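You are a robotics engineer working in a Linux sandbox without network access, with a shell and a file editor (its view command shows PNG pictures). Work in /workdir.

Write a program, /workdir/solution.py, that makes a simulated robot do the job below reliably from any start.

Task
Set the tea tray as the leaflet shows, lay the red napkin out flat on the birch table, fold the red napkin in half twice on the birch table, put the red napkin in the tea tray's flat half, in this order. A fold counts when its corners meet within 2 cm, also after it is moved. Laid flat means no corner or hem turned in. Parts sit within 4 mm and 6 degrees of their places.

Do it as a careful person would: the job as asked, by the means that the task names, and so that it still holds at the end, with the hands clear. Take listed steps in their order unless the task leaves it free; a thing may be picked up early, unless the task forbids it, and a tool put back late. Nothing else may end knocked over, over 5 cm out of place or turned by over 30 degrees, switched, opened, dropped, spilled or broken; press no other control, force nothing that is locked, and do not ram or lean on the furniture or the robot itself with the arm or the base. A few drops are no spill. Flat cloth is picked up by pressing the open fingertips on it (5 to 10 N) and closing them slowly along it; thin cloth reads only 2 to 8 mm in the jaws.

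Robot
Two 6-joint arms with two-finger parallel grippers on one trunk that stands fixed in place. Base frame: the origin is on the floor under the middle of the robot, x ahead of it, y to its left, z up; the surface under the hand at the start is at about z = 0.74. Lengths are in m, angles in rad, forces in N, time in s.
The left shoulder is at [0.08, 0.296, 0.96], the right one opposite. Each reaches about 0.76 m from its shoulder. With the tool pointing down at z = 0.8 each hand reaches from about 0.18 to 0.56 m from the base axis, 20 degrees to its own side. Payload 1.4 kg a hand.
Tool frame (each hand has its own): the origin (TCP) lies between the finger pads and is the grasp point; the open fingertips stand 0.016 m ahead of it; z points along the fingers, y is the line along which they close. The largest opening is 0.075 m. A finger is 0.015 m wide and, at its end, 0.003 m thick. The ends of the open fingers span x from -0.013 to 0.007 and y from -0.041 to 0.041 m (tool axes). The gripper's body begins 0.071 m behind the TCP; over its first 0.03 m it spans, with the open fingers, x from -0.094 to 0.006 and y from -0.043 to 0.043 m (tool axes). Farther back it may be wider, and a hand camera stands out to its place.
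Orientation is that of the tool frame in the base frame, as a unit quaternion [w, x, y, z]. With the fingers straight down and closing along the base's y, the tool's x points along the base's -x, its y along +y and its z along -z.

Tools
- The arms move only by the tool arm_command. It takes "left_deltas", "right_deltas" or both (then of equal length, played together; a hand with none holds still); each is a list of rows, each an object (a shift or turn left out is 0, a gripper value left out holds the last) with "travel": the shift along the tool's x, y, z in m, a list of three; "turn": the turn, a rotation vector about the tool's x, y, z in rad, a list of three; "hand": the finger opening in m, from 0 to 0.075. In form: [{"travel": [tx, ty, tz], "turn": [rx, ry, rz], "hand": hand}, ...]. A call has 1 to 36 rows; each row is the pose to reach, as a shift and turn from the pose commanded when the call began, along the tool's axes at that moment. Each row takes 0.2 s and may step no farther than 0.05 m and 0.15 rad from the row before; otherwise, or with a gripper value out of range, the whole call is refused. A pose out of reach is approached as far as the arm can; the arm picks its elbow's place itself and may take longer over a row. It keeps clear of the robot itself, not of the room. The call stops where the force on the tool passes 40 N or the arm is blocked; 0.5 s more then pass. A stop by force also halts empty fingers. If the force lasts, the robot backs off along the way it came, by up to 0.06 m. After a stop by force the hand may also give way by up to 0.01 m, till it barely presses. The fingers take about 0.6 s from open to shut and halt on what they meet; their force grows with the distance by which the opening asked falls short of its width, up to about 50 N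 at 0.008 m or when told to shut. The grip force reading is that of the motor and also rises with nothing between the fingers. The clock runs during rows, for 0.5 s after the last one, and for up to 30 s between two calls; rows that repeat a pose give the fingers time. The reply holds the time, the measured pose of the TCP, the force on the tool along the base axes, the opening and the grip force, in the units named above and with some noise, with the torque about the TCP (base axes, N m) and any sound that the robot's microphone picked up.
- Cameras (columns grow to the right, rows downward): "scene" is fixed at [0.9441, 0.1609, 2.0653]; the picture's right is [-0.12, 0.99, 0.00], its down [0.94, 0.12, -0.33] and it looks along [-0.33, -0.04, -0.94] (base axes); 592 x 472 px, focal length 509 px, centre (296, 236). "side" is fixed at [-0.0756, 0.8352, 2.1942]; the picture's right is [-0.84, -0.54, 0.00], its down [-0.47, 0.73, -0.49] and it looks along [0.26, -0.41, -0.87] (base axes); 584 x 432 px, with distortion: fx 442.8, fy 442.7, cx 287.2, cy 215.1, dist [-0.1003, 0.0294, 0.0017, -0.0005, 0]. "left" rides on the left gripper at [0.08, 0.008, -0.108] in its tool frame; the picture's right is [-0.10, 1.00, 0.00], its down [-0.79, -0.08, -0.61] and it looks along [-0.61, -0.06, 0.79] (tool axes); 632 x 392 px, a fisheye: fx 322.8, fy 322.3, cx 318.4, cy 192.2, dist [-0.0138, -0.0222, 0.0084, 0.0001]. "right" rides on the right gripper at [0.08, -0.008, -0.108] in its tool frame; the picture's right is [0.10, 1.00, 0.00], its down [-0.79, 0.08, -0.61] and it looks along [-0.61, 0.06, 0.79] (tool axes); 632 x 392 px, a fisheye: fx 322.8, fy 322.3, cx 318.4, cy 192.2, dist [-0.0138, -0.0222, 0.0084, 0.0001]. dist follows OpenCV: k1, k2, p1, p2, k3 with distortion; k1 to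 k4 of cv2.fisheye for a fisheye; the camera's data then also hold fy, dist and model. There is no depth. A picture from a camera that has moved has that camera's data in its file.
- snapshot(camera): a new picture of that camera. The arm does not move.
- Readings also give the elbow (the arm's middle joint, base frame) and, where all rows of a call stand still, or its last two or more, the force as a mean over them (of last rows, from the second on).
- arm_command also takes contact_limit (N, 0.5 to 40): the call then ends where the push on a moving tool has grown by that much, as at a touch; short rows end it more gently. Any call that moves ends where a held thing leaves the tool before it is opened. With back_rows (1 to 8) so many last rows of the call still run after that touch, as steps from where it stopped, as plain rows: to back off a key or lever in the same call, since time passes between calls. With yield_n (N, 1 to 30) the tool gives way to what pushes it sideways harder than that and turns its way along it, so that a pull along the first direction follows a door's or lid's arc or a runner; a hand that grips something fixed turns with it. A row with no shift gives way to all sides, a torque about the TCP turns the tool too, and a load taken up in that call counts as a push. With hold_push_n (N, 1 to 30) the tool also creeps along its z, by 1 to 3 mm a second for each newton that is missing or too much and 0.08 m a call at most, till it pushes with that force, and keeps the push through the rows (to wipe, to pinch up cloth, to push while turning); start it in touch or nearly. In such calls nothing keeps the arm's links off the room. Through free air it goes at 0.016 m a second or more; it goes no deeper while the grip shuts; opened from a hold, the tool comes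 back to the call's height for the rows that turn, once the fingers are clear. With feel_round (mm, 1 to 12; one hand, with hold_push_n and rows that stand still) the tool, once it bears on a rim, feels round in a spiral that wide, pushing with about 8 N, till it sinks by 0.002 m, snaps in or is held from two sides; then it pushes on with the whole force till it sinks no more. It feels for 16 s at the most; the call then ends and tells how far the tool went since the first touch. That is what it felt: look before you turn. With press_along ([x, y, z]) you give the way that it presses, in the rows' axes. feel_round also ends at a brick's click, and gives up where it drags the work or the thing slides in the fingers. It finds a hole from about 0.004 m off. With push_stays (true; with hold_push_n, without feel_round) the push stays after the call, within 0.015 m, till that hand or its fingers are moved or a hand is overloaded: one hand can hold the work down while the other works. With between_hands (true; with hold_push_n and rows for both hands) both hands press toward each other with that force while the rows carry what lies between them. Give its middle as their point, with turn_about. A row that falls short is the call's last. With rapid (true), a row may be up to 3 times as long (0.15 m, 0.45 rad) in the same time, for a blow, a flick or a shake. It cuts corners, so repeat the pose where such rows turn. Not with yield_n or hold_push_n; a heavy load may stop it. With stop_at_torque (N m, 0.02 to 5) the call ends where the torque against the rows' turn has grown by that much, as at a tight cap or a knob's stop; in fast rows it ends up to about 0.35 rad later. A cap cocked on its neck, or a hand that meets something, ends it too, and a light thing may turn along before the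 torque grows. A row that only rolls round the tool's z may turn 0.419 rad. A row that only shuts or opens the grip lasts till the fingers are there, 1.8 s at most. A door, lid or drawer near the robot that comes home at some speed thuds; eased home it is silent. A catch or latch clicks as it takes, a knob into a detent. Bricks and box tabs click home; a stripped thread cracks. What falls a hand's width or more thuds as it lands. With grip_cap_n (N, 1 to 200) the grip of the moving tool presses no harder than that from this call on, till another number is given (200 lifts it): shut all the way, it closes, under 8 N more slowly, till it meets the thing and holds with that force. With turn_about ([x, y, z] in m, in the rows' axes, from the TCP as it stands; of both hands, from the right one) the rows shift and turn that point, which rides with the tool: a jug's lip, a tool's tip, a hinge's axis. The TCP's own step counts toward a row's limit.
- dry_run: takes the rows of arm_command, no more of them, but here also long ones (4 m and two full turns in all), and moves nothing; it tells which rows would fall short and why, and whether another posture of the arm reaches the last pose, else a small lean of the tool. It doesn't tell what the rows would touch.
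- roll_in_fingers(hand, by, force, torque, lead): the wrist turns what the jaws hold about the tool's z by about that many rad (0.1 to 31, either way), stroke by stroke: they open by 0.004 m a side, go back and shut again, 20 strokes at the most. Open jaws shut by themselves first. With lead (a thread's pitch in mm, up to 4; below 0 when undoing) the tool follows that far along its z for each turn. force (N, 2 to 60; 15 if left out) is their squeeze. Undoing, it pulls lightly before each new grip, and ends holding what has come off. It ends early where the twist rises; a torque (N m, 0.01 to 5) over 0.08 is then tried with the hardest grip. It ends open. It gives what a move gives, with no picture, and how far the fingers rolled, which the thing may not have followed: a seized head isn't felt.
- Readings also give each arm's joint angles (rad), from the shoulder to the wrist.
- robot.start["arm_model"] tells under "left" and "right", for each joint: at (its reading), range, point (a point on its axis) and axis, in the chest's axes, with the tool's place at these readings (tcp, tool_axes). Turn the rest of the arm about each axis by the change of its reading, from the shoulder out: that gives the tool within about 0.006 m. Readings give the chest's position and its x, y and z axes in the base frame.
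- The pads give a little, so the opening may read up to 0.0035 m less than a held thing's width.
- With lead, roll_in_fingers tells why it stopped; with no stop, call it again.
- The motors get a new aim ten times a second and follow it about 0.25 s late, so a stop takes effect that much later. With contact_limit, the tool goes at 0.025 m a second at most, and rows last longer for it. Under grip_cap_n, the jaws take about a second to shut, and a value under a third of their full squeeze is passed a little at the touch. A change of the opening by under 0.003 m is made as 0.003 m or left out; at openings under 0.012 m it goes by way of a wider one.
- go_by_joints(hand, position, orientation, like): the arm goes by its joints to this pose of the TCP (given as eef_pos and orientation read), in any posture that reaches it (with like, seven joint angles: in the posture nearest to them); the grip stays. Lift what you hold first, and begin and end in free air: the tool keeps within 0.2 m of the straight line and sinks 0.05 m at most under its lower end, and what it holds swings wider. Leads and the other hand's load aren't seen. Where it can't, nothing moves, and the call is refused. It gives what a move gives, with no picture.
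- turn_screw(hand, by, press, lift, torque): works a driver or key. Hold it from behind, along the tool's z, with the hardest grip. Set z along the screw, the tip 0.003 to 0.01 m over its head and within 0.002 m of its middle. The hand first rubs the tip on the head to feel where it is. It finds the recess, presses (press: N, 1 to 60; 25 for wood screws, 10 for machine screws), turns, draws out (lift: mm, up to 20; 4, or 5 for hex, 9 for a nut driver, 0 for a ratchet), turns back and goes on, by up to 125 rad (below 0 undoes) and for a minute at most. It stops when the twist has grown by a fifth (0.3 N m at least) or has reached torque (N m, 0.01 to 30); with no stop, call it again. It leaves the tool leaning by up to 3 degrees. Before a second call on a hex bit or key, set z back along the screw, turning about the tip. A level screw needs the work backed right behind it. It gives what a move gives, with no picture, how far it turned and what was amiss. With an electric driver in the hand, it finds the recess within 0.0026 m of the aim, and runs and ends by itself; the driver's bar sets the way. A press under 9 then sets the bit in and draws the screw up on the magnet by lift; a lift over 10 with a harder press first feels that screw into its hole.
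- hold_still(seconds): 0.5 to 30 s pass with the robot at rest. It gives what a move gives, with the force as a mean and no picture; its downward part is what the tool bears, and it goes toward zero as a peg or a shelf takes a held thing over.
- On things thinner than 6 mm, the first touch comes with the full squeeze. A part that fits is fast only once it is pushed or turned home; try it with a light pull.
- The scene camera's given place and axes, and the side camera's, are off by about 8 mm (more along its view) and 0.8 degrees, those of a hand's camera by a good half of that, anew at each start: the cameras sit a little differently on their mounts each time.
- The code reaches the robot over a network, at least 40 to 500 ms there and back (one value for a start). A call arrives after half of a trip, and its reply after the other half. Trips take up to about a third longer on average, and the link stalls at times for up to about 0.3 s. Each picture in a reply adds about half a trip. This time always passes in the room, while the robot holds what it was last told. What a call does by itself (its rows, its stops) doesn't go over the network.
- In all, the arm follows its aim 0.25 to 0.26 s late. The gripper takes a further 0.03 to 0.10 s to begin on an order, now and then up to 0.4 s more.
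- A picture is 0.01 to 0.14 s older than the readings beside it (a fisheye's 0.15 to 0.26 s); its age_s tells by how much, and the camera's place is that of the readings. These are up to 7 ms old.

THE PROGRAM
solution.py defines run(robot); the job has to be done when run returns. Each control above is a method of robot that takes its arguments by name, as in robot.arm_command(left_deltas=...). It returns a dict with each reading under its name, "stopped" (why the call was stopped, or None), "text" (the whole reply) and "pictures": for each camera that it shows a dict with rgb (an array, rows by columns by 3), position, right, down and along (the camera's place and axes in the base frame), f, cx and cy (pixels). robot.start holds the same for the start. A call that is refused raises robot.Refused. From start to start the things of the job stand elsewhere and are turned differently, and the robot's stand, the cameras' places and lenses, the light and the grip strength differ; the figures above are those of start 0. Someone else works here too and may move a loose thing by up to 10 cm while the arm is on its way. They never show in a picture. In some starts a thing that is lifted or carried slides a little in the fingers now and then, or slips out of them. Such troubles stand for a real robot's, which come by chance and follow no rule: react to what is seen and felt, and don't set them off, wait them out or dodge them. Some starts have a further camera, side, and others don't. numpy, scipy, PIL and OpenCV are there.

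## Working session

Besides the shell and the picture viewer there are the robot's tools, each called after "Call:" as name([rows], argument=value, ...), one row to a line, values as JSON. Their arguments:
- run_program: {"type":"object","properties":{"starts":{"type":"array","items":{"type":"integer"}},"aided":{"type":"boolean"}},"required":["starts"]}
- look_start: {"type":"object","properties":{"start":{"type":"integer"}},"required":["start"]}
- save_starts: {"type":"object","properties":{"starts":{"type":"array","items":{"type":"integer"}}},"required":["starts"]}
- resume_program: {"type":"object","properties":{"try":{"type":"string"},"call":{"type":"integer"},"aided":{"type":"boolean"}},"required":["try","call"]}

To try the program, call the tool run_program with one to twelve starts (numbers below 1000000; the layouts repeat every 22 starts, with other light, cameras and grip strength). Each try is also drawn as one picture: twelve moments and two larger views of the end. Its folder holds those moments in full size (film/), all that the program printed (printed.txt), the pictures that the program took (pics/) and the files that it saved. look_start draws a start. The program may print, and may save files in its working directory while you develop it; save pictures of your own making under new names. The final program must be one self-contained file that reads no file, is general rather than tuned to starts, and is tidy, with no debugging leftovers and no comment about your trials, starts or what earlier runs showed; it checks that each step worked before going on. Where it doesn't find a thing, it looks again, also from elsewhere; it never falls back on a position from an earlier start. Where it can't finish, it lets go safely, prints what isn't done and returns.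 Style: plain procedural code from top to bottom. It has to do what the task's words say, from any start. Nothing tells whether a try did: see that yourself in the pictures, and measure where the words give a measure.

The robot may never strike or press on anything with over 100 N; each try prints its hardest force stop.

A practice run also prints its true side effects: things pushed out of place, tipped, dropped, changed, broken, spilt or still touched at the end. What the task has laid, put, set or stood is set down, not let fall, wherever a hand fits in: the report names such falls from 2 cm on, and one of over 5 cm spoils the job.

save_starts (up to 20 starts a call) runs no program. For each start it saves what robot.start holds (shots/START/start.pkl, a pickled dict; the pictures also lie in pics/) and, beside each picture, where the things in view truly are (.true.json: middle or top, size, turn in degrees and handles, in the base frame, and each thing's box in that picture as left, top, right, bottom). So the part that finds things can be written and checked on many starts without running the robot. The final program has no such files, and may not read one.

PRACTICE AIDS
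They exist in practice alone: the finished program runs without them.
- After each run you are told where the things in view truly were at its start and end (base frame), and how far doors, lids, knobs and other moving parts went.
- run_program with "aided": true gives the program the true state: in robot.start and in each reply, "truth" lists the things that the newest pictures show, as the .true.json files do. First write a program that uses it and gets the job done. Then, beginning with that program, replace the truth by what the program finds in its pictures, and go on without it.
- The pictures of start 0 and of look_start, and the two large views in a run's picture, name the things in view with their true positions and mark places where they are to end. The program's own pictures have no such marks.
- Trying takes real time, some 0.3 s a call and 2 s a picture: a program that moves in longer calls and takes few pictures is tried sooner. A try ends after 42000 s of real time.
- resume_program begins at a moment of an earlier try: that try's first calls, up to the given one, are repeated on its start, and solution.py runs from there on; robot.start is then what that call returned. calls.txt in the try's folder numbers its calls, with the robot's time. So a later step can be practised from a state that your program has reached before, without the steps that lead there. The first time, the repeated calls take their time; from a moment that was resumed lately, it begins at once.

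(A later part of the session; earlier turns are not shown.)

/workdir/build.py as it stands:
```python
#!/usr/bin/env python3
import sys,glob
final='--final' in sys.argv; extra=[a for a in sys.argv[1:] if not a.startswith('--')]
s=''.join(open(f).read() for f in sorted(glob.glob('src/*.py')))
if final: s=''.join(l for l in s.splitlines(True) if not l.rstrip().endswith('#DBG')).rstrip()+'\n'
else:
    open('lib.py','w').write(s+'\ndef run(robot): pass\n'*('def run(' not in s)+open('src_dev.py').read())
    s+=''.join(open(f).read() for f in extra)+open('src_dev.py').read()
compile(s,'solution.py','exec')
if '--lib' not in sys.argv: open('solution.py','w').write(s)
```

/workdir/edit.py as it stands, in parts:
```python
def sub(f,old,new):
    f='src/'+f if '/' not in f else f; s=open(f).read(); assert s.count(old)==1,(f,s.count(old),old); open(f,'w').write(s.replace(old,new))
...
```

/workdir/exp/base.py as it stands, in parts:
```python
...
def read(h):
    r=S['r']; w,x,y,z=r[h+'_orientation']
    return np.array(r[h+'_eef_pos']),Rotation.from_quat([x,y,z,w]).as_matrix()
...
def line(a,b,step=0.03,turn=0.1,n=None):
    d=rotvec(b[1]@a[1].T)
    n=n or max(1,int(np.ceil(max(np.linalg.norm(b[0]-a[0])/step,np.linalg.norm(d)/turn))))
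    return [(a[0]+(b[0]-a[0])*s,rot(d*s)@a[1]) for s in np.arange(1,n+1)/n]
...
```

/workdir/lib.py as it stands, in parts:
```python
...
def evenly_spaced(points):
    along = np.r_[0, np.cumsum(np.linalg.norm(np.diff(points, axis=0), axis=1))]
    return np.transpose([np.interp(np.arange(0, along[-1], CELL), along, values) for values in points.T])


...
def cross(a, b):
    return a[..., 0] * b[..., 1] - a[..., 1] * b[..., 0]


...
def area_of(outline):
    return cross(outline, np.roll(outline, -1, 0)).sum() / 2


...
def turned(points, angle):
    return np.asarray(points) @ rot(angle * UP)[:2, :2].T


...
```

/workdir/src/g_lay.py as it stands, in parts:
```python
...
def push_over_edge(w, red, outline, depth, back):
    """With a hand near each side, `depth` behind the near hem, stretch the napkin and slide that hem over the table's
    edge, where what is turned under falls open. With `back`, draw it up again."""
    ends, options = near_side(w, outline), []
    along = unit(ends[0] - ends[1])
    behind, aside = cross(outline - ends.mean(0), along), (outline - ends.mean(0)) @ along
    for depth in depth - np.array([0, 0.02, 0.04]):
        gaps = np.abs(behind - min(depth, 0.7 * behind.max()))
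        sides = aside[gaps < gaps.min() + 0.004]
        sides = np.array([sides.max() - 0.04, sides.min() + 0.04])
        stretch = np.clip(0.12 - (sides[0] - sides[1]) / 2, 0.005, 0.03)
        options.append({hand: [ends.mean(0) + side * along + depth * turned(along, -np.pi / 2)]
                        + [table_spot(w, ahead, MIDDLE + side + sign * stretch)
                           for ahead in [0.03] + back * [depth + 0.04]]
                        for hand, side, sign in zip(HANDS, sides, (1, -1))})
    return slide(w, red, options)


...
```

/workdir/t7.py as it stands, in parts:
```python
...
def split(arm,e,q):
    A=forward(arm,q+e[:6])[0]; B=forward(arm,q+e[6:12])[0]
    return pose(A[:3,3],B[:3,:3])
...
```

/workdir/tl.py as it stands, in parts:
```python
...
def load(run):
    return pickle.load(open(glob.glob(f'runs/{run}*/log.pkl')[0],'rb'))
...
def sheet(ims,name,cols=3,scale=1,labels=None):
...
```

```bash
cd /workdir; for r in 149_start517 148_start495 145_start466 145_start467 148_start497 144_start443 149_start532; do echo == $r; awk '/^FOLD2/{b=""} {b=b"\n"$0} END{print b}' runs/$r/dbg.txt | grep -E "FOLD2|SHOT|to tray|pinch|TRAY" | cut -c1-150; done; ls runs/149_start517/pics | tail -8; ls runs/150_start539/pics | tail -8; tail -45 runs/150_start539/calls.txt | cut -c1-100 | awk '{printf "%s %s %s; ", $1,$2,$3}'
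```

```text
== 149_start517
FOLD2 10:10 20:5 21:10 30:4 31:11 32:1 [160. 154. 155. 156.] 2 0.254
  to tray -0.95 {'l': [(-151, 20), (-110, 29)]}
  pinch {'l': (0.0035, array([ 2.4, -1.6,  4.8]))}
SHOT 783 taken t 1073 open 0.24 top 22 sides [11, 12, 2, 5] diag [6, 12] z [1, 10, 2, 1] w [35, 747]
SHOT 785 hang t 1078 open 0.21 top 92 sides [13, 15, 1, 5] diag [6, 15] z [1, 10, 2, 1] w [20, 747]
SHOT 787 laid t 1082 open 0.24 top 32 sides [21, 18, 4, 3] diag [5, 21] z [6, 15, 7, 6] w [20, 747]
SHOT 793 tray t 1093 open 0.26 top 28 sides [19, 18, 4, 1] diag [4, 20] z [6, 15, 7, 6] w [750, 747]
TRAY 10:19 20:4 21:18 30:1 31:20 32:3 [163. 168. 155. 155.] 3 0.266
== 148_start495
FOLD2 10:9 20:6 21:8 30:4 31:9 32:1 [155. 150. 151. 152.] 3 0.24
  to tray 0.0 {'l': [(16, 30), (7, 40)]}
  pinch {'l': (0.0022, array([ 4.6, -2.2,  1.6]))}
SHOT 769 taken t 1128 open 0.25 top 32 sides [13, 12, 3, 4] diag [6, 14] z [1, 9, 2, 1] w [22, 749]
SHOT 771 hang t 1132 open 0.21 top 106 sides [22, 17, 6, 4] diag [8, 22] z [9, 19, 10, 9] w [22, 749]
SHOT 773 laid t 1137 open 0.26 top 40 sides [24, 18, 8, 5] diag [11, 24] z [6, 15, 7, 6] w [22, 749]
SHOT 779 tray t 1146 open 0.26 top 42 sides [23, 17, 8, 5] diag [11, 23] z [6, 15, 7, 6] w [749, 749]
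TRAY 10:23 20:11 21:17 30:4 31:23 32:8 [171. 159. 155. 173.] 7 0.276
== 145_start466
FOLD2 10:16 20:19 21:11 30:7 31:13 32:13 [166. 153. 150. 152.] 8 0.248
  to tray -0.22 {'l': [(16, 30), (15, 48)]}
  pinch {'l': (0.0018, array([ 3. , -1.3,  3.2]))}
SHOT 879 taken t 1369 open 0.26 top 33 sides [17, 20, 1, 5] diag [5, 21] z [1, 9, 3, 2] w [18, 748]
SHOT 881 hang t 1374 open 0.22 top 98 sides [54, 21, 43, 2] diag [44, 53] z [1, 18, 11, 2] w [18, 748]
SHOT 883 laid t 1380 open 0.27 top 35 sides [49, 18, 43, 3] diag [46, 47] z [6, 13, 6, 6] w [18, 748]
SHOT 890 tray t 1391 open 0.27 top 39 sides [46, 17, 41, 3] diag [43, 45] z [6, 13, 6, 6] w [748, 748]
TRAY 10:45 20:43 21:17 30:3 31:44 32:41 [205. 185. 146. 137.] 23 0.274
== 145_start467
FOLD2 10:7 20:7 21:4 30:5 31:6 32:5 [154. 150. 152. 156.] 4 0.242
  to tray -0.35 {'l': [(22, 30), (15, 45)]}
  pinch {'l': (0.002, array([ 6.5, -0.5,  4.3]))}
SHOT 695 taken t 1045 open 0.24 top 30 sides [10, 12, 2, 6] diag [6, 11] z [1, 6, 2, 1] w [20, 750]
SHOT 697 hang t 1049 open 0.19 top 101 sides [9, 14, 2, 6] diag [7, 12] z [1, 5, 2, 1] w [20, 750]
SHOT 699 laid t 1054 open 0.24 top 36 sides [20, 22, 2, 4] diag [5, 24] z [6, 11, 7, 6] w [20, 750]
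SHOT 705 tray t 1063 open 0.26 top 38 sides [19, 22, 2, 4] diag [4, 23] z [6, 12, 7, 6] w [749, 750]
TRAY 10:19 20:4 21:21 30:4 31:22 32:1 [166. 170. 158. 151.] 6 0.267
== 148_start497
FOLD2 10:9 20:10 21:12 30:12 31:13 32:6 [148. 151. 151. 155.] 4 0.237
  to tray -0.51 {'l': [(26, 30), (29, 42)]}
  pinch {'l': (0.0038, array([ 4.3, -3.4,  3.3]))}
SHOT 683 taken t 1031 open 0.22 top 32 sides [14, 19, 5, 12] diag [9, 20] z [1, 10, 2, 1] w [38, 749]
SHOT 685 hang t 1036 open 0.18 top 98 sides [20, 16, 5, 15] diag [14, 18] z [1, 19, 12, 11] w [38, 749]
SHOT 687 laid t 1041 open 0.21 top 39 sides [25, 26, 5, 12] diag [7, 28] z [6, 15, 7, 7] w [38, 749]
SHOT 694 tray t 1052 open 0.24 top 37 sides [21, 22, 5, 12] diag [7, 25] z [6, 15, 8, 7] w [749, 749]
TRAY 10:21 20:7 21:22 30:12 31:24 32:5 [163. 166. 130. 152.] 12 0.241
== 144_start443
FOLD2 10:9 20:9 21:7 30:6 31:9 32:7 [150. 148. 152. 164.] 9 0.242
  to tray 0.33 {'l': [(-139, 10), (-121, 30)]}
  pinch {'l': (0.0026, array([ 1.4, -0.7,  3.4]))}
SHOT 306 taken t 518 open 0.22 top 35 sides [10, 13, 6, 6] diag [6, 15] z [1, 9, 2, 1] w [26, 746]
SHOT 308 hang t 523 open 0.17 top 96 sides [11, 13, 6, 6] diag [5, 15] z [1, 9, 2, 1] w [26, 746]
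SHOT 310 laid t 527 open 0.22 top 33 sides [21, 20, 7, 4] diag [3, 24] z [6, 15, 7, 6] w [26, 746]
SHOT 317 tray t 539 open 0.24 top 33 sides [23, 21, 8, 4] diag [4, 26] z [6, 15, 6, 6] w [746, 746]
TRAY 10:22 20:3 21:21 30:4 31:26 32:7 [173. 172. 145. 134.] 11 0.248
== 149_start532
FOLD2 10:11 20:5 21:14 30:3 31:13 32:2 [155. 151. 154. 155.] 3 0.246
  to tray -0.65 {'l': [(-153, 20), (-118, 31)]}
  pinch {'l': (0.0021, array([1.1, 0.7, 2. ]))}
SHOT 739 taken t 1265 open 0.25 top 19 sides [11, 14, 1, 3] diag [4, 13] z [1, 9, 2, 2] w [21, 750]
SHOT 741 hang t 1270 open 0.23 top 90 sides [13, 14, 5, 2] diag [6, 14] z [3, 13, 7, 4] w [18, 750]
SHOT 743 laid t 1276 open 0.26 top 30 sides [13, 13, 2, 1] diag [3, 13] z [6, 14, 7, 7] w [18, 750]
SHOT 749 tray t 1287 open 0.26 top 26 sides [12, 13, 3, 2] diag [4, 13] z [6, 14, 7, 7] w [750, 750]
TRAY 10:11 20:3 21:13 30:2 31:12 32:3 [164. 170. 158. 158.] 5 0.273
838_left.json
838_left.png
840_left.json
840_left.png
845_scene.json
845_scene.png
846_scene.json
846_scene.png
756_scene.json
756_scene.png
760_scene.json
760_scene.png
761_left.json
761_left.png
796_scene.json
796_scene.png
698 1033.9 s; 699 1035.0 s; 700 1035.1 s; 701 1040.9 s; 702 1042.3 s; 703 1042.4 s; 704 1047.5 s; 705 1048.6 s; 706 1049.7 s; 707 1049.8 s; 708 1050.0 s; 709 1052.4 s; 710 1053.5 s; 711 1054.7 s; 712 1056.2 s; 713 1057.3 s; 714 1058.4 s; 715 1060.5 s; 716 1061.7 s; 717 1063.0 s; 718 1064.0 s; 719 1065.1 s; 720 1070.7 s; 721 1072.0 s; 722 1073.0 s; 723 1078.6 s; 724 1084.4 s; 725 1085.2 s; 726 1086.4 s; 727 1092.1 s; 728 1096.8 s; 729 1098.0 s; 730 1099.8 s; 731 1101.0 s; 732 1105.2 s; 733 1106.7 s; 734 1108.1 s; 735 1109.6 s; 736 1110.6 s; 737 1112.1 s; 738 1113.5 s; 739 1114.4 s; 740 1116.2 s; 741 1117.9 s; 742 1118.0 s; 
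```

```bash
cd /workdir; sed -n 1,44p src_dev.py; cat tl.py
```

```text
# ---- dev wrapper
import pickle, sys, os, traceback, time
np.set_printoptions(precision=4,suppress=True,linewidth=170)
class Logged:
    def __init__(s,robot): s.r=robot; s.start=robot.start; s.Refused=robot.Refused; s.log=[('start',{},dict(robot.start))]; s.truth={}; s.states={}; s.note(robot.start); s.t=0
    def note(s,r):
        for t in r.get('truth') or []: s.truth[t['name']]=t
        s.t=r.get('t',getattr(s,'t',0))
    def __getattr__(s,name):
        def call(**kw):
            r=getattr(s.r,name)(**kw); s.log.append((name,kw,r)); s.note(r)
            x=[l[:230] for l in r['text'].split('\n') if not l.startswith(('left_','right_','chest','t:','left joints allow','right joints allow','taken','stops so far','head pan'))]
            if x: print('  !!',len(s.log)-1,r.get('t'),x[0][:32]+' (contact)' if 'changed by as much as was asked' in x[0] else x)
            return r
        return call
def checkpoint(w,tag):
    pickle.dump({k:v for k,v in w.items() if k!='robot'},open(f'w_{tag}.pkl','wb')); print('CHECKPOINT',tag,'call',len(w['robot'].log)-1,'t',w['robot'].t)
def remember(w):
    if hasattr(w['robot'],'states'): w['robot'].states[len(w['robot'].log)]=pickle.dumps({k:v for k,v in w.items() if k not in('robot','reading')})
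def restore(robot,path):
    w=pickle.load(open(path,'rb')); w['robot']=robot; return w
def truth(w,name):
    t=getattr(w['robot'],'truth',{}).get(name)
    return t and ((t['centre'],t['tilt']) if name in PARTS else t)
def tcorners(w):
    T=w['robot'].truth; tb=T['birch table']['top']
    return apply(on_table(w['places']['table'])@inverse(on_table(np.r_[tb[:2],0])),T['red napkin']['own_corners'])
def shot(w,tag,cams=('scene',)):
    remember(w)
    for c in cams: take(w,c)
    t=w['robot'].truth.get('red napkin')
    if not t: print('SHOT',len(w['robot'].log)-len(cams),tag,'t',round(w['robot'].t)); return
    c=np.array(t['own_corners']); I=lambda x: np.round(np.array(x)*1000).astype(int).tolist()
    print('SHOT',len(w['robot'].log)-len(cams),tag,'t',round(w['robot'].t),'open',t['lies_open'],'top',I(t['top_z']-.74),'sides',I(np.linalg.norm(c-np.roll(c,-1,0),axis=1)),'diag',I(np.linalg.norm(c[:2]-c[2:],axis=1)),'z',I(c[:,2]-.74),'w',I([opening(w,'left')*10,opening(w,'right')*10]))
def describe(routes):
    return {h[0]:[tuple(int(x) for x in np.round([(bearing(r[i][:2,1])-np.pi/2)/DEG,np.arccos(-r[i][2,2])/DEG])) for i in (0,-1)] for h,r in routes.items()}
def resumed(robot,path):
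    w=restore(robot,path); w['reading']=robot.hold_still(seconds=.5); settle(w); return w
def run_number(): return int(os.getcwd().split('/')[-1].split('_')[0])
def start_number(): return int(os.getcwd().split('start')[-1].split('_')[0])
def gaps(w):
    if 'red napkin' not in w['robot'].truth: return ''
    c=tcorners(w); return ' '.join(f'{i}{j}:{int(np.linalg.norm(c[i]-c[j])*1000)}' for i in range(4) for j in range(i))
import pickle,cv2,numpy as np,glob,json
np.set_printoptions(precision=4,suppress=True,linewidth=160)
def load(run):
    return pickle.load(open(glob.glob(f'runs/{run}*/log.pkl')[0],'rb'))
def snaps(run): return [e for e in load(run) if e[0]=='snap']
def sheet(ims,name,cols=3,scale=1,labels=None):
    ims=[np.ascontiguousarray(i[:,:,::-1]) for i in ims]
    h=max(i.shape[0] for i in ims); w=max(i.shape[1] for i in ims)
    out=np.zeros((h*((len(ims)+cols-1)//cols),w*cols,3),np.uint8)
    for k,i in enumerate(ims):
        cv2.putText(i,str(labels[k] if labels else k),(5,20),0,0.6,(0,255,255),2)
        out[k//cols*h:k//cols*h+i.shape[0],k%cols*w:k%cols*w+i.shape[1]]=i
    cv2.imwrite('v/'+name+'.png',cv2.resize(out,None,fx=scale,fy=scale,interpolation=cv2.INTER_AREA if scale<1 else cv2.INTER_CUBIC))
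```

```bash
cd /workdir; cat > t193.py <<'E'
import sys,glob,pickle,cv2,numpy as np,re
from tl import sheet
import lib
ims=[];Lb=[]
for run in sys.argv[1].split(','):
    d='runs/'+run; log=[]
    for f in sorted(glob.glob(d+'/log0*.pkl')): log+=pickle.load(open(f,'rb'))
    L=open(d+'/dbg.txt').read().splitlines(); i=max(k for k,l in enumerate(L) if l.startswith('FOLD2'))
    w=pickle.load(open(glob.glob(d+'/w_tray*.pkl')[0],'rb')); tr=w['places']['tray']
    print(run,'tray',tr, lib.TRAY_INSIDE, lib.INSERT_EDGE)
    for l in L[i-1:]:
        if l.startswith('SHOT'):
            c=int(l.split()[1]); r=log[c][2]; k,p=list(r['pictures'].items())[0]
            T={t['name']:t for t in r['truth']}
            if 'red napkin' in T:
                cs=np.array(T['red napkin']['own_corners']); print(' ',l.split()[2],np.round(lib.turned(cs[0,:2]-tr[:2],-tr[2])*1000),np.round((cs[1:,:2]-cs[0,:2])*1000).tolist(), np.round(lib.turned(np.array(log[c-1][2].get('left_eef_pos',[0,0,0]))[:2]-tr[:2],-tr[2])*1000))
            if k=='scene':
                m=cs.mean(0)+ (0.07,0.07,0) if 'tray' in l else np.array(T['red napkin']['centre'] if 'centre' in T['red napkin'] else cs[0]+(.07,.07,0))
                X,Y=np.meshgrid(m[0]-np.arange(-196,196)*.0007,m[1]-np.arange(-230,230)*.0007,indexing='ij')
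                P=np.dstack([X,Y,X*0+.752])-p['position']; z=P@p['along']
                im=cv2.remap(p['rgb'],np.float32(p['cx']+p['f']*(P@p['right'])/z),np.float32(p['cy']+p['f']*(P@p['down'])/z),cv2.INTER_CUBIC)
            else: im=p['rgb'][:,86:546]
            ims.append(np.uint8(np.clip(255*(im/np.percentile(im,99)),0,255))); Lb.append(run[-3:]+' '+l.split()[2])
sheet(ims,'a',5,.75,Lb)
E
python3 t193.py 149_start517,145_start467,148_start495,149_start532
```

```text
149_start517 tray [ 0.622   0.2788 -0.149 ] [0.104  0.1798] 0.0266
  fold2 [-191. -475.] [[3.0, 4.0], [-4.0, 3.0], [-4.0, 3.0]] [-574. -368.]
  taken [-191. -467.] [[4.0, 5.0], [-5.0, 4.0], [-4.0, 3.0]] [ -70. -297.]
  hang [-115. -309.] [[4.0, 9.0], [-6.0, 1.0], [-5.0, 1.0]] [ -90. -122.]
  laid [ -53. -160.] [[18.0, 5.0], [2.0, 5.0], [-1.0, 3.0]] [53. 16.]
  tray [ -56. -165.] [[17.0, 2.0], [1.0, 4.0], [-1.0, 1.0]] [-574. -368.]
145_start467 tray [ 0.6159  0.2811 -0.0082] [0.104  0.1798] 0.0266
  fold2 [-201. -454.] [[-6.0, 1.0], [-7.0, 0.0], [-4.0, 4.0]] [-614. -286.]
  taken [-189. -450.] [[6.0, 6.0], [-5.0, 3.0], [-4.0, 4.0]] [ -80. -293.]
  hang [-165. -290.] [[6.0, 6.0], [-7.0, 2.0], [-5.0, 3.0]] [ -79. -147.]
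  laid [ -65. -152.] [[19.0, 4.0], [-3.0, 4.0], [-4.0, 2.0]] [62. -2.]
  tray [ -67. -152.] [[18.0, 2.0], [-3.0, 3.0], [-4.0, 2.0]] [-614. -286.]
148_start495 tray [ 0.6249  0.2861 -0.1463] [0.104  0.1798] 0.0266
  fold2 [-178. -478.] [[-2.0, 5.0], [-6.0, 1.0], [-5.0, 0.0]] [-577. -374.]
  taken [-171. -474.] [[4.0, 10.0], [-4.0, 4.0], [-4.0, 1.0]] [ -69. -307.]
  hang [-161. -284.] [[3.0, 19.0], [-4.0, 7.0], [-4.0, 1.0]] [ -90. -139.]
  laid [ -77. -140.] [[11.0, 19.0], [-3.0, 11.0], [-4.0, 3.0]] [48.  2.]
  tray [ -77. -140.] [[10.0, 19.0], [-3.0, 11.0], [-4.0, 3.0]] [-577. -374.]
149_start532 tray [ 0.6283  0.3032 -0.0078] [0.104  0.1798] 0.0266
  fold2 [-269. -458.] [[8.0, -4.0], [-5.0, -2.0], [-3.0, -2.0]] [-626. -308.]
  taken [-271. -453.] [[8.0, -1.0], [-4.0, 0.0], [-3.0, -1.0]] [-115. -313.]
  hang [-162. -294.] [[7.0, 5.0], [-5.0, 1.0], [-2.0, -1.0]] [ -82. -133.]
  laid [ -57. -170.] [[9.0, 4.0], [-2.0, 2.0], [-1.0, 0.0]] [61.  6.]
  tray [ -57. -170.] [[8.0, 3.0], [-3.0, 2.0], [-2.0, -1.0]] [-626. -308.]
```

View /workdir/v/a.png

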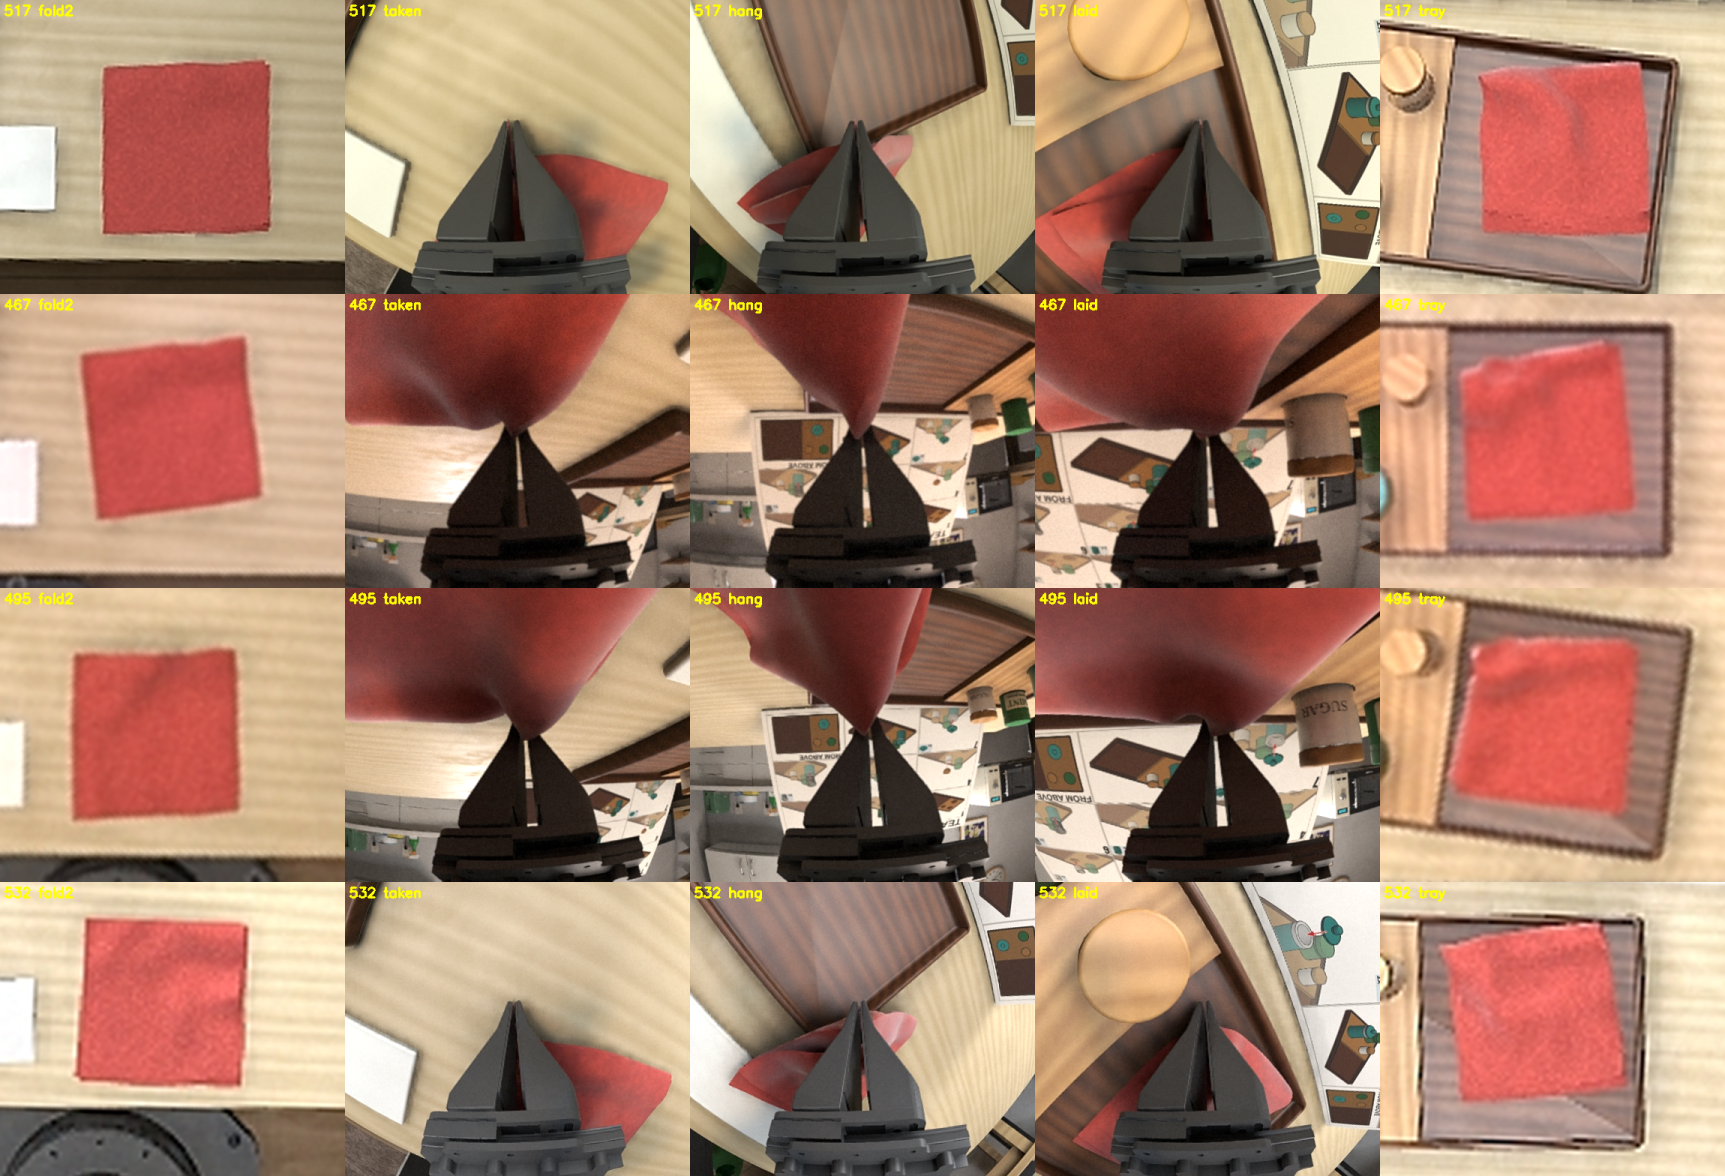

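```bash
cd /workdir; cat > t194.py <<'E'
import glob,re
rows=[]
for d in sorted(glob.glob('runs/14[1-9]_start*')):
    try: L=open(d+'/dbg.txt').read().splitlines()
    except: continue
    g=lambda l:max(map(int,re.findall(r'\d\d:(\d+)',l)))
    f2=[l for l in L if l.startswith('FOLD2')]; tr=[l for l in L if l.startswith('TRAY')]; f1=[l for l in L if l.startswith('FOLD1')]
    if f2 and tr:
        s=sorted(map(int,re.findall(r'\d\d:(\d+)',f1[-1])))[:2] if f1 else ''
        rows.append((g(tr[-1]),g(f2[-1]),d[5:8]+d[-4:],f2[-1][f2[-1].index('['):],'F1',s,f1[-1][f1[-1].index('['):] if f1 else ''))
for r in sorted(rows): print(*r)
E
python3 t194.py; grep -n "^SIDE" src/*.py
```

```text
6 7 142t408 [156. 151. 158. 157.] 2 0.251 F1 [2, 4] [155. 312. 155. 315.] 3 0.506
7 7 149t536 [158. 157. 152. 157.] 3 0.252 F1 [6, 7] [151. 310. 153. 310.] 5 0.49
7 14 142t417 [148. 153. 153. 155.] 3 0.24 F1 [13, 20] [152. 315. 151. 312.] 6 0.492
8 3 142t414 [158. 144. 153. 155.] 4 0.241 F1 [3, 3] [152. 311. 153. 316.] 5 0.497
8 5 142t413 [159. 154. 152. 158.] 4 0.252 F1 [8, 10] [156. 316. 154. 315.] 4 0.509
8 5 149t534 [156. 154. 149. 156.] 3 0.245 F1 [2, 4] [154. 314. 154. 316.] 3 0.505
8 10 142t410 [161. 156. 150. 158.] 5 0.253 F1 [4, 8] [154. 314. 155. 316.] 2 0.505
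8 10 145t464 [158. 151. 153. 154.] 3 0.247 F1 [5, 6] [152. 317. 153. 316.] 3 0.503
8 10 145t468 [155. 156. 153. 154.] 3 0.248 F1 [2, 8] [155. 309. 152. 312.] 7 0.495
8 11 141t406 [159. 153. 150. 149.] 6 0.241 F1 [1, 8] [154. 310. 153. 315.] 6 0.497
8 12 142t412 [145. 151. 154. 158.] 4 0.239 F1 [1, 7] [155. 312. 153. 316.] 3 0.502
9 8 148t507 [156. 155. 153. 154.] 3 0.248 F1 [8, 9] [151. 313. 152. 316.] 6 0.495
10 9 148t505 [161. 147. 150. 155.] 4 0.243 F1 [3, 5] [153. 313. 155. 313.] 3 0.501
10 14 146t478 [156. 146. 149. 153.] 4 0.236 F1 [2, 5] [153. 309. 153. 314.] 3 0.496
11 8 141t402 [154. 150. 152. 154.] 3 0.241 F1 [4, 8] [154. 310. 151. 316.] 4 0.497
11 11 146t476 [158. 156. 152. 157.] 3 0.252 F1 [1, 9] [155. 315. 155. 315.] 3 0.508
11 12 146t482 [162. 160. 149. 156.] 4 0.255 F1 [2, 8] [154. 315. 153. 310.] 3 0.499
12 9 141t404 [157. 154. 154. 157.] 3 0.251 F1 [7, 7] [155. 313. 153. 317.] 3 0.506
12 9 146t474 [160. 154. 149. 156.] 5 0.248 F1 [6, 10] [156. 315. 152. 312.] 4 0.502
12 9 148t516 [155. 149. 152. 153.] 4 0.24 F1 [5, 5] [153. 313. 153. 316.] 4 0.5
12 9 149t529 [154. 153. 151. 155.] 3 0.243 F1 [9, 11] [154. 316. 153. 319.] 5 0.505
12 13 146t477 [162. 155. 152. 159.] 4 0.256 F1 [4, 11] [154. 314. 154. 314.] 3 0.504
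13 7 141t400 [148. 152. 156. 156.] 3 0.244 F1 [2, 10] [154. 316. 155. 314.] 4 0.506
13 8 148t503 [155. 157. 151. 156.] 3 0.249 F1 [4, 5] [154. 314. 156. 316.] 3 0.509
13 10 144t442 [152. 156. 151. 155.] 3 0.245 F1 [3, 13] [154. 313. 151. 311.] 5 0.496
13 13 144t453 [151. 153. 153. 155.] 3 0.243 F1 [3, 14] [152. 313. 153. 314.] 3 0.499
13 14 149t532 [155. 151. 154. 155.] 3 0.246 F1 [11, 14] [153. 315. 150. 317.] 4 0.497
14 7 144t441 [155. 148. 153. 153.] 3 0.241 F1 [2, 5] [153. 312. 153. 312.] 8 0.495
14 8 141t401 [155. 153. 151. 157.] 3 0.246 F1 [4, 5] [153. 313. 153. 309.] 4 0.494
14 11 144t459 [155. 153. 152. 153.] 3 0.245 F1 [4, 8] [154. 314. 153. 314.] 3 0.501
14 12 141t405 [157. 146. 151. 154.] 4 0.239 F1 [7, 12] [155. 313. 154. 314.] 5 0.503
14 15 145t471 [161. 157. 151. 157.] 4 0.254 F1 [4, 12] [155. 314. 155. 314.] 2 0.506
15 10 145t463 [156. 152. 152. 156.] 4 0.246 F1 [3, 6] [154. 309. 153. 310.] 4 0.494
15 14 149t530 [160. 148. 150. 153.] 5 0.243 F1 [2, 9] [151. 310. 154. 317.] 5 0.499
15 15 142t429 [160. 148. 148. 155.] 5 0.242 F1 [4, 10] [152. 313. 152. 312.] 4 0.493
15 15 149t531 [157. 156. 150. 153.] 4 0.246 F1 [9, 12] [153. 314. 152. 311.] 4 0.495
15 16 145t462 [159. 155. 151. 151.] 4 0.247 F1 [1, 13] [154. 312. 153. 313.] 4 0.499
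15 17 149t523 [162. 148. 151. 157.] 6 0.247 F1 [4, 9] [153. 313. 154. 315.] 4 0.501
16 15 141t396 [163. 157. 148. 151.] 4 0.247 F1 [2, 13] [153. 310. 153. 313.] 3 0.496
16 27 142t411 [165. 156. 147. 158.] 5 0.252 F1 [13, 21] [153. 320. 151. 314.] 7 0.501
17 22 144t460 [172. 148. 150. 155.] 11 0.25 F1 [4, 5] [154. 309. 151. 306.] 8 0.485
17 23 149t524 [160. 162. 151. 154.] 3 0.254 F1 [13, 15] [155. 317. 153. 313.] 5 0.503
18 10 148t501 [156. 149. 153. 153.] 4 0.242 F1 [2, 4] [155. 312. 156. 316.] 3 0.508
18 19 141t399 [154. 150. 151. 157.] 5 0.242 F1 [7, 18] [156. 319. 153. 315.] 4 0.508
18 19 145t465 [159. 150. 150. 153.] 6 0.241 F1 [3, 13] [154. 312. 153. 309.] 4 0.496
19 18 149t528 [164. 151. 151. 154.] 5 0.249 F1 [7, 11] [154. 316. 154. 316.] 4 0.506
20 11 149t517 [160. 154. 155. 156.] 2 0.254 F1 [8, 13] [154. 317. 153. 318.] 4 0.508
21 14 143t425 [163. 149. 154. 152.] 9 0.246 F1 [5, 7] [154. 310. 152. 310.] 8 0.49
21 18 142t409 [160. 150. 157. 165.] 6 0.258 F1 [9, 16] [154. 314. 152. 314.] 4 0.5
21 23 146t490 [160. 164. 153. 154.] 4 0.258 F1 [1, 5] [155. 313. 155. 318.] 4 0.509
21 24 141t398 [167. 156. 150. 152.] 10 0.253 F1 [12, 14] [154. 317. 155. 312.] 5 0.505
21 25 146t480 [168. 171. 150. 156.] 10 0.268 F1 [10, 22] [155. 316. 153. 315.] 3 0.504
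22 7 145t467 [154. 150. 152. 156.] 4 0.242 F1 [4, 8] [153. 312. 150. 313.] 6 0.491
22 23 149t533 [171. 152. 155. 152.] 6 0.255 F1 [8, 9] [156. 317. 148. 313.] 6 0.498
23 9 148t495 [155. 150. 151. 152.] 3 0.24 F1 [10, 13] [151. 316. 151. 314.] 5 0.495
23 27 144t447 [165. 154. 154. 153.] 10 0.25 F1 [6, 14] [154. 315. 151. 314.] 4 0.498
24 13 148t497 [148. 151. 151. 155.] 4 0.237 F1 [5, 11] [153. 313. 153. 317.] 3 0.502
25 25 147t492 [171. 134. 155. 158.] 12 0.246 F1  
26 9 144t443 [150. 148. 152. 164.] 9 0.242 F1 [2, 8] [149. 314. 155. 311.] 4 0.495
28 28 144t455 [163. 140. 156. 159.] 6 0.245 F1 [1, 10] [151. 312. 158. 311.] 5 0.5
30 27 149t519 [168. 151. 149. 156.] 10 0.25 F1 [7, 15] [152. 320. 152. 311.] 8 0.498
45 19 145t466 [166. 153. 150. 152.] 8 0.248 F1 [6, 15] [155. 313. 151. 312.] 8 0.495
src/e_cloth.py:6:SIDE = 0.31                                # of the napkin
```

```bash
cd /workdir; for d in runs/1[34][0-9]_start*; do if [ -f $d/dbg.txt ] && grep -q "^  shake" $d/dbg.txt; then n=${d##*start}; n=${n%%_*}; echo "== ${d#runs/} L$((n%22)): $(grep -E "^(FLAT|FOLD1|FOLD2|TRAY|BAD|Stopped|  shake)" $d/dbg.txt | awk '/^FLAT/{gsub(/[\[\]\x27]/,"",$2); printf "%s:%.2f ",$2,$3; next} /^FOLD|^TRAY/{m=0; for(i=2;i<8;i++){split($i,a,":"); if(a[2]+0>m)m=a[2]+0}; printf "%s(%d) ",$1,m; next} /^  shake/{printf "SHAKE "; next} {printf "%s ", substr($0,1,40)}')"; fi; done | cut -c1-700
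```

```text
== 141_start403 L7: :0.29 spread:0.47 comb:0.54 draw:0.64 lay:0.66 dip:0.95 draw:0.94 push:0.91 dip:0.70 draw:0.99 draw:0.98 :0.96 draw:0.97 FOLD1(313) BAD first fold SHAKE :0.29 spread:0.29 comb:0.29 draw:0.29 spread:0.29 comb:0.29 miss:0.29 spread:0.33 comb:0.32 lay:0.23 draw:0.23 spread:0.26 comb:0.26 miss:0.26 spread:0.26 comb:0.25 draw:0.34 draw:0.35 spread:0.38 comb:0.38 miss:0.38 spread:0.40 comb:0.41 lay:0.23 Stopped: the napkin could not be laid fl 
== 142_start408 L12: :0.36 spread:0.69 comb:0.75 lay:0.71 dip:1.00 FOLD1(318) FOLD2(62) BAD second fold SHAKE :0.19 spread:0.27 comb:0.38 draw:0.42 miss:0.42 comb:0.52 lay:0.52 draw:0.56 lay:0.56 draw:0.94 draw:0.99 push:0.84 dip:1.00 push:0.84 dip:1.02 draw:1.00 lay:0.78 dip:1.01 FOLD1(313) FOLD2(7) TRAY(6) 
== 142_start415 L19: :0.32 spread:0.40 comb:0.57 draw:0.66 lay:0.73 dip:1.00 draw:0.98 FOLD1(325) FOLD2(69) BAD second fold SHAKE :0.24 spread:0.29 comb:0.40 draw:0.39 spread:0.40 comb:0.41 lay:0.37 draw:0.36 spread:0.38 comb:0.46 draw:0.49 lay:0.71 dip:1.00 draw:0.96 FOLD1(316) FOLD2(103) BAD second fold Stopped: the napkin could not be folded  
== 142_start416 L20: :0.33 spread:0.69 comb:0.83 draw:0.83 lay:0.70 dip:1.00 draw:0.96 push:0.83 dip:0.94 draw:1.00 FOLD1(318) FOLD2(133) BAD second fold SHAKE :0.31 draw:0.31 spread:0.31 comb:0.31 miss:0.31 spread:0.32 comb:0.31 lay:0.40 draw:0.45 lay:0.31 draw:0.30 spread:0.30 Stopped: the napkin is nowhere to be see 
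== 144_start440 L0: :0.32 spread:0.59 comb:0.96 miss:0.92 push:0.91 dip:0.99 draw:0.99 FOLD1(316) BAD forced SHAKE SHAKE :0.26 spread:0.27 comb:0.29 lay:0.22 draw:0.35 draw:0.35 spread:0.38 comb:0.46 draw:0.49 lay:0.53 draw:0.69 draw:0.69 lay:0.52 draw:0.70 lay:0.54 draw:0.75 draw:0.75 miss:0.75 comb:0.76 lay:0.61 draw:0.79 lay:0.52 draw:0.79 draw:0.78 
== 145_start464 L2: :0.34 spread:0.63 comb:0.78 lay:0.72 dip:0.99 FOLD1(331) FOLD2(121) BAD second fold SHAKE :0.30 spread:0.35 comb:0.43 draw:0.41 spread:0.42 comb:0.44 lay:0.72 dip:0.98 FOLD1(318) FOLD2(10) TRAY(8) 
== 145_start468 L6: :0.29 spread:0.63 comb:0.90 draw:0.90 turn:0.73 comb:0.87 lay:0.70 dip:1.01 draw:1.00 FOLD1(315) FOLD2(315) FOLD2(315) FOLD2(315) FOLD2(315) FOLD2(315) BAD second fold :0.32 draw:0.33 spread:0.34 comb:0.38 lay:0.52 draw:0.81 draw:0.81 turn:0.51 comb:0.70 draw:0.80 miss:0.80 comb:0.94 push:0.83 dip:0.99 draw:0.97 FOLD1(316) BAD first fold SHAKE :0.33 spread:0.42 comb:0.51 draw:0.51 lay:0.62 dip:0.93 draw:0.99 turn:0.95 turn:0.85 comb:0.99 stroke:0.99 stroke:0.99 push:0.85 dip:1.00 draw:0.99 push:0.84 dip:0.97 draw:0.99 push:0.83 dip:0.97 draw:0.98 push:0.83 dip:0.96 draw:0.98 lay:0.69 dip:1.01 draw:0.97 turn:0.80 comb:0.85 lay:0.73 dip:1.00 FOLD1(316) FOLD2(10) TRAY(8) 
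== 145_start469 L7: :0.28 spread:0.50 comb:0.73 draw:0.78 draw:0.81 lay:0.68 dip:0.99 draw:0.99 FOLD1(321) FOLD2(36) BAD second fold SHAKE :0.31 spread:0.38 comb:0.38 draw:0.42 spread:0.48 comb:0.48 miss:0.48 comb:0.48 miss:0.48 comb:0.48 miss:0.48 comb:0.48 miss:0.48 comb:0.48 miss:0.48 comb:0.48 miss:0.48 comb:0.48 miss:0.48 comb:0.48 miss:0.48 comb:0.48 miss:0.48 comb:0.48 miss:0.48 comb:0.48 miss:0.48 comb:0.48 miss:0.48 comb:0.48 miss:0.48 comb:0.48 miss:0.48 comb:0.48 miss:0.48 comb:0.48 Stopped: the napkin could not be laid fl 
== 145_start470 L8: :0.32 spread:0.69 comb:0.67 lay:0.73 dip:0.99 FOLD1(317) FOLD2(131) BAD second fold SHAKE :0.35 spread:0.63 comb:0.77 lay:0.30 draw:0.30 spread:0.33 comb:0.37 Stopped: the napkin is nowhere to be see 
== 145_start472 L10: :0.34 spread:0.59 comb:0.77 draw:0.86 lay:0.78 draw:0.96 lay:0.76 dip:1.01 FOLD1(314) FOLD2(307) BAD second fold SHAKE :0.20 spread:0.23 comb:0.26 lay:0.23 draw:0.23 spread:0.24 comb:0.22 lay:0.21 draw:0.26 spread:0.27 comb:0.33 draw:0.30 spread:0.33 comb:0.30 draw:0.50 draw:0.52 lay:0.41 draw:0.55 lay:0.44 draw:0.52 lay:0.34 draw:0.33 spread:0.48 Stopped: the napkin is nowhere to be see 
== 145_start473 L11: :0.35 spread:0.62 comb:0.64 lay:0.73 dip:0.99 FOLD1(317) FOLD2(317) FOLD2(317) FOLD2(317) FOLD2(317) FOLD2(317) BAD second fold SHAKE SHAKE :0.20 spread:0.49 comb:0.45 miss:0.45 comb:0.37 spread:0.37 comb:0.37 draw:0.37 spread:0.49 comb:0.49 miss:0.49 comb:0.49 miss:0.49 comb:0.49 miss:0.49 comb:0.49 miss:0.49 comb:0.49 miss:0.49 comb:0.49 miss:0.49 comb:0.49 miss:0.49 comb:0.49 miss:0.49 comb:0.49 miss:0.49 comb:0.49 miss:0.49 comb:0.49 miss:0.49 comb:0.49 miss:0.49 comb:0.49 miss:0.49 comb:0.49 Stopped: the napkin could not be laid fl 
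== 146_start483 L21: :0.34 spread:0.74 comb:0.86 lay:0.78 dip:0.87 push:0.73 dip:1.00 draw:0.98 FOLD1(320) FOLD2(320) FOLD2(320) FOLD2(54) BAD second fold SHAKE :0.21 spread:0.28 comb:0.27 lay:0.50 Stopped: the napkin could not be laid fl 
== 146_start492 L8: :0.32 spread:0.69 comb:0.66 lay:0.71 dip:0.99 FOLD1(317) FOLD2(236) BAD second fold SHAKE :0.21 spread:0.22 comb:0.23 Stopped: the napkin could not be laid fl 
== 148_start513 L7: :0.29 spread:0.51 comb:0.72 draw:0.74 lay:0.57 dip:0.87 draw:0.99 :0.91 push:0.78 dip:0.99 FOLD1(335) BAD first fold SHAKE :0.23 spread:0.26 comb:0.24 Stopped: the napkin could not be laid fl 
== 148_start514 L8: :0.31 spread:0.67 comb:0.67 lay:0.68 dip:0.99 FOLD1(317) FOLD2(160) BAD second fold SHAKE :0.29 spread:0.42 comb:0.64 draw:0.71 miss:0.71 comb:0.78 draw:0.83 lay:0.40 draw:0.39 spread:0.41 comb:0.52 draw:0.53 lay:0.30 Stopped: the napkin could not be laid fl 
```

```bash
cd /workdir; cat > e151.py <<'E'
from edit import sub
sub('src/g_lay.py','''    for depth in depth - np.array([0, 0.02, 0.04]):
        gaps = np.abs(behind - min(depth, 0.7 * behind.max()))
''','''    for depth in np.minimum(depth - np.array([0, 0.02, 0.04]), 0.65 * behind.max()):
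        gaps = np.abs(behind - depth)
''')
E
cat edit.py; python3 e151.py; ./build.py --lib
cat > t195.py <<'E'
# comb spots on logged heaps: are they on the cloth?
import glob,pickle,cv2,numpy as np,lib,io,contextlib
from tl import sheet
ims=[];Lb=[]
for run in '142_start416 145_start470 145_start472 148_start514 149_start533 149_start529'.split():
    d='runs/'+run; log=[]
    for f in sorted(glob.glob(d+'/log0*.pkl')): log+=pickle.load(open(f,'rb'))
    L=open(d+'/dbg.txt').read().splitlines()
    w=pickle.load(open(d+'/w_flat0.pkl','rb'))
    shots=[int(l.split()[1]) for l in L if l.startswith('SHOT') and l.split()[2]=='flat']; F=[l for l in L if l.startswith('FLAT')]
    for k,c in enumerate(shots):
        if (k+1==len(F) and 'nowhere' in L[-1]+L[-2]+L[-3]) or k+1<len(F) and 'comb' in F[k+1]:
            p=log[c][2]['pictures']['scene']
            X,Y=np.meshgrid(np.arange(.72,.26,-.0014),np.arange(.1,-.45,-.0014),indexing='ij')
            P=np.dstack([X,Y,X*0+.745])-p['position']; z=P@p['along']
            im=cv2.remap(p['rgb'],np.float32(p['cx']+p['f']*(P@p['right'])/z),np.float32(p['cy']+p['f']*(P@p['down'])/z),cv2.INTER_CUBIC)
            m=np.uint8((im[...,0]>1.7*im[...,1].astype(float))&(im[...,0]>60))
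            cs=max(cv2.findContours(m,cv2.RETR_EXTERNAL,cv2.CHAIN_APPROX_NONE)[0],key=cv2.contourArea)[:,0]
            o=np.c_[.72-cs[:,1]*.0014,.1-cs[:,0]*.0014]
            if lib.area_of(o)<0 or np.sum(lib.cross(o,np.roll(o,-1,0)))<0: o=o[::-1]
            o=lib.evenly_spaced(o); got=[]
            lib.slide=lambda w,red,opt,*a: got.append(opt)
            lib.push_over_edge(w,None,o,.12,True)
            px=lambda s:(int((.1-s[1])/.0014),int((.72-s[0])/.0014))
            for h,path in got[0][0].items(): cv2.circle(im,px(path[0]),5,(0,255,0),-1); cv2.line(im,px(path[0]),px(path[1]),(0,0,255),2)
            ims.append(im); Lb.append(run[-3:]+' %d'%k+' LAST'*(k+1==len(F)))
sheet(ims,'a',7,.6,Lb)
E
python3 t195.py
```

```text
def sub(f,old,new):
    f='src/'+f if '/' not in f else f; s=open(f).read(); assert s.count(old)==1,(f,s.count(old),old); open(f,'w').write(s.replace(old,new))
def cut(f,a,b,new):
    f='src/'+f if '/' not in f else f; s=open(f).read(); i=s.index(a); j=s.index(b,i) if b else len(s); open(f,'w').write(s[:i]+new+s[j:])
```

View /workdir/v/a.png

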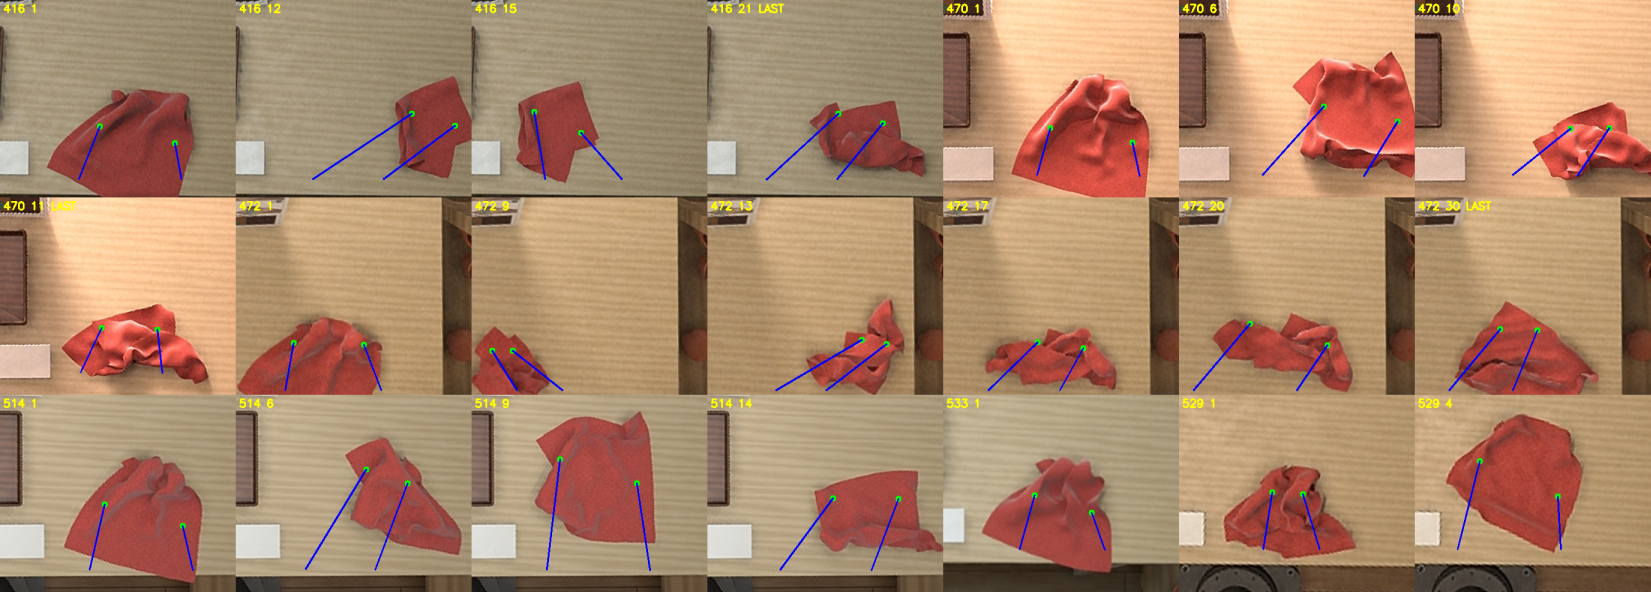

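```bash
cd /workdir; ./build.py --lib && ./build.py --final && python3 t189.py; cp solution.py final_v2.py; cp -r src src_bak30; diff final_v1.py final_v2.py
```

```text
unused ['run']
twice []
keys once ['hand', 'deadline']
long [] 120 0
['print("Not done: the " + " and the ".join(doubtful) + " no longer seem to sit right in the tray.")', 'print(f"Stopped: {trouble}. Not done: {\', \'.join(STEPS[w[\'steps done\']:])}.")', 'print(f"The hands could not be taken out of the way: {refusal}")']
2301,2302c2301,2302
<     for depth in depth - np.array([0, 0.02, 0.04]):
<         gaps = np.abs(behind - min(depth, 0.7 * behind.max()))
---
>     for depth in np.minimum(depth - np.array([0, 0.02, 0.04]), 0.65 * behind.max()):
>         gaps = np.abs(behind - depth)
```

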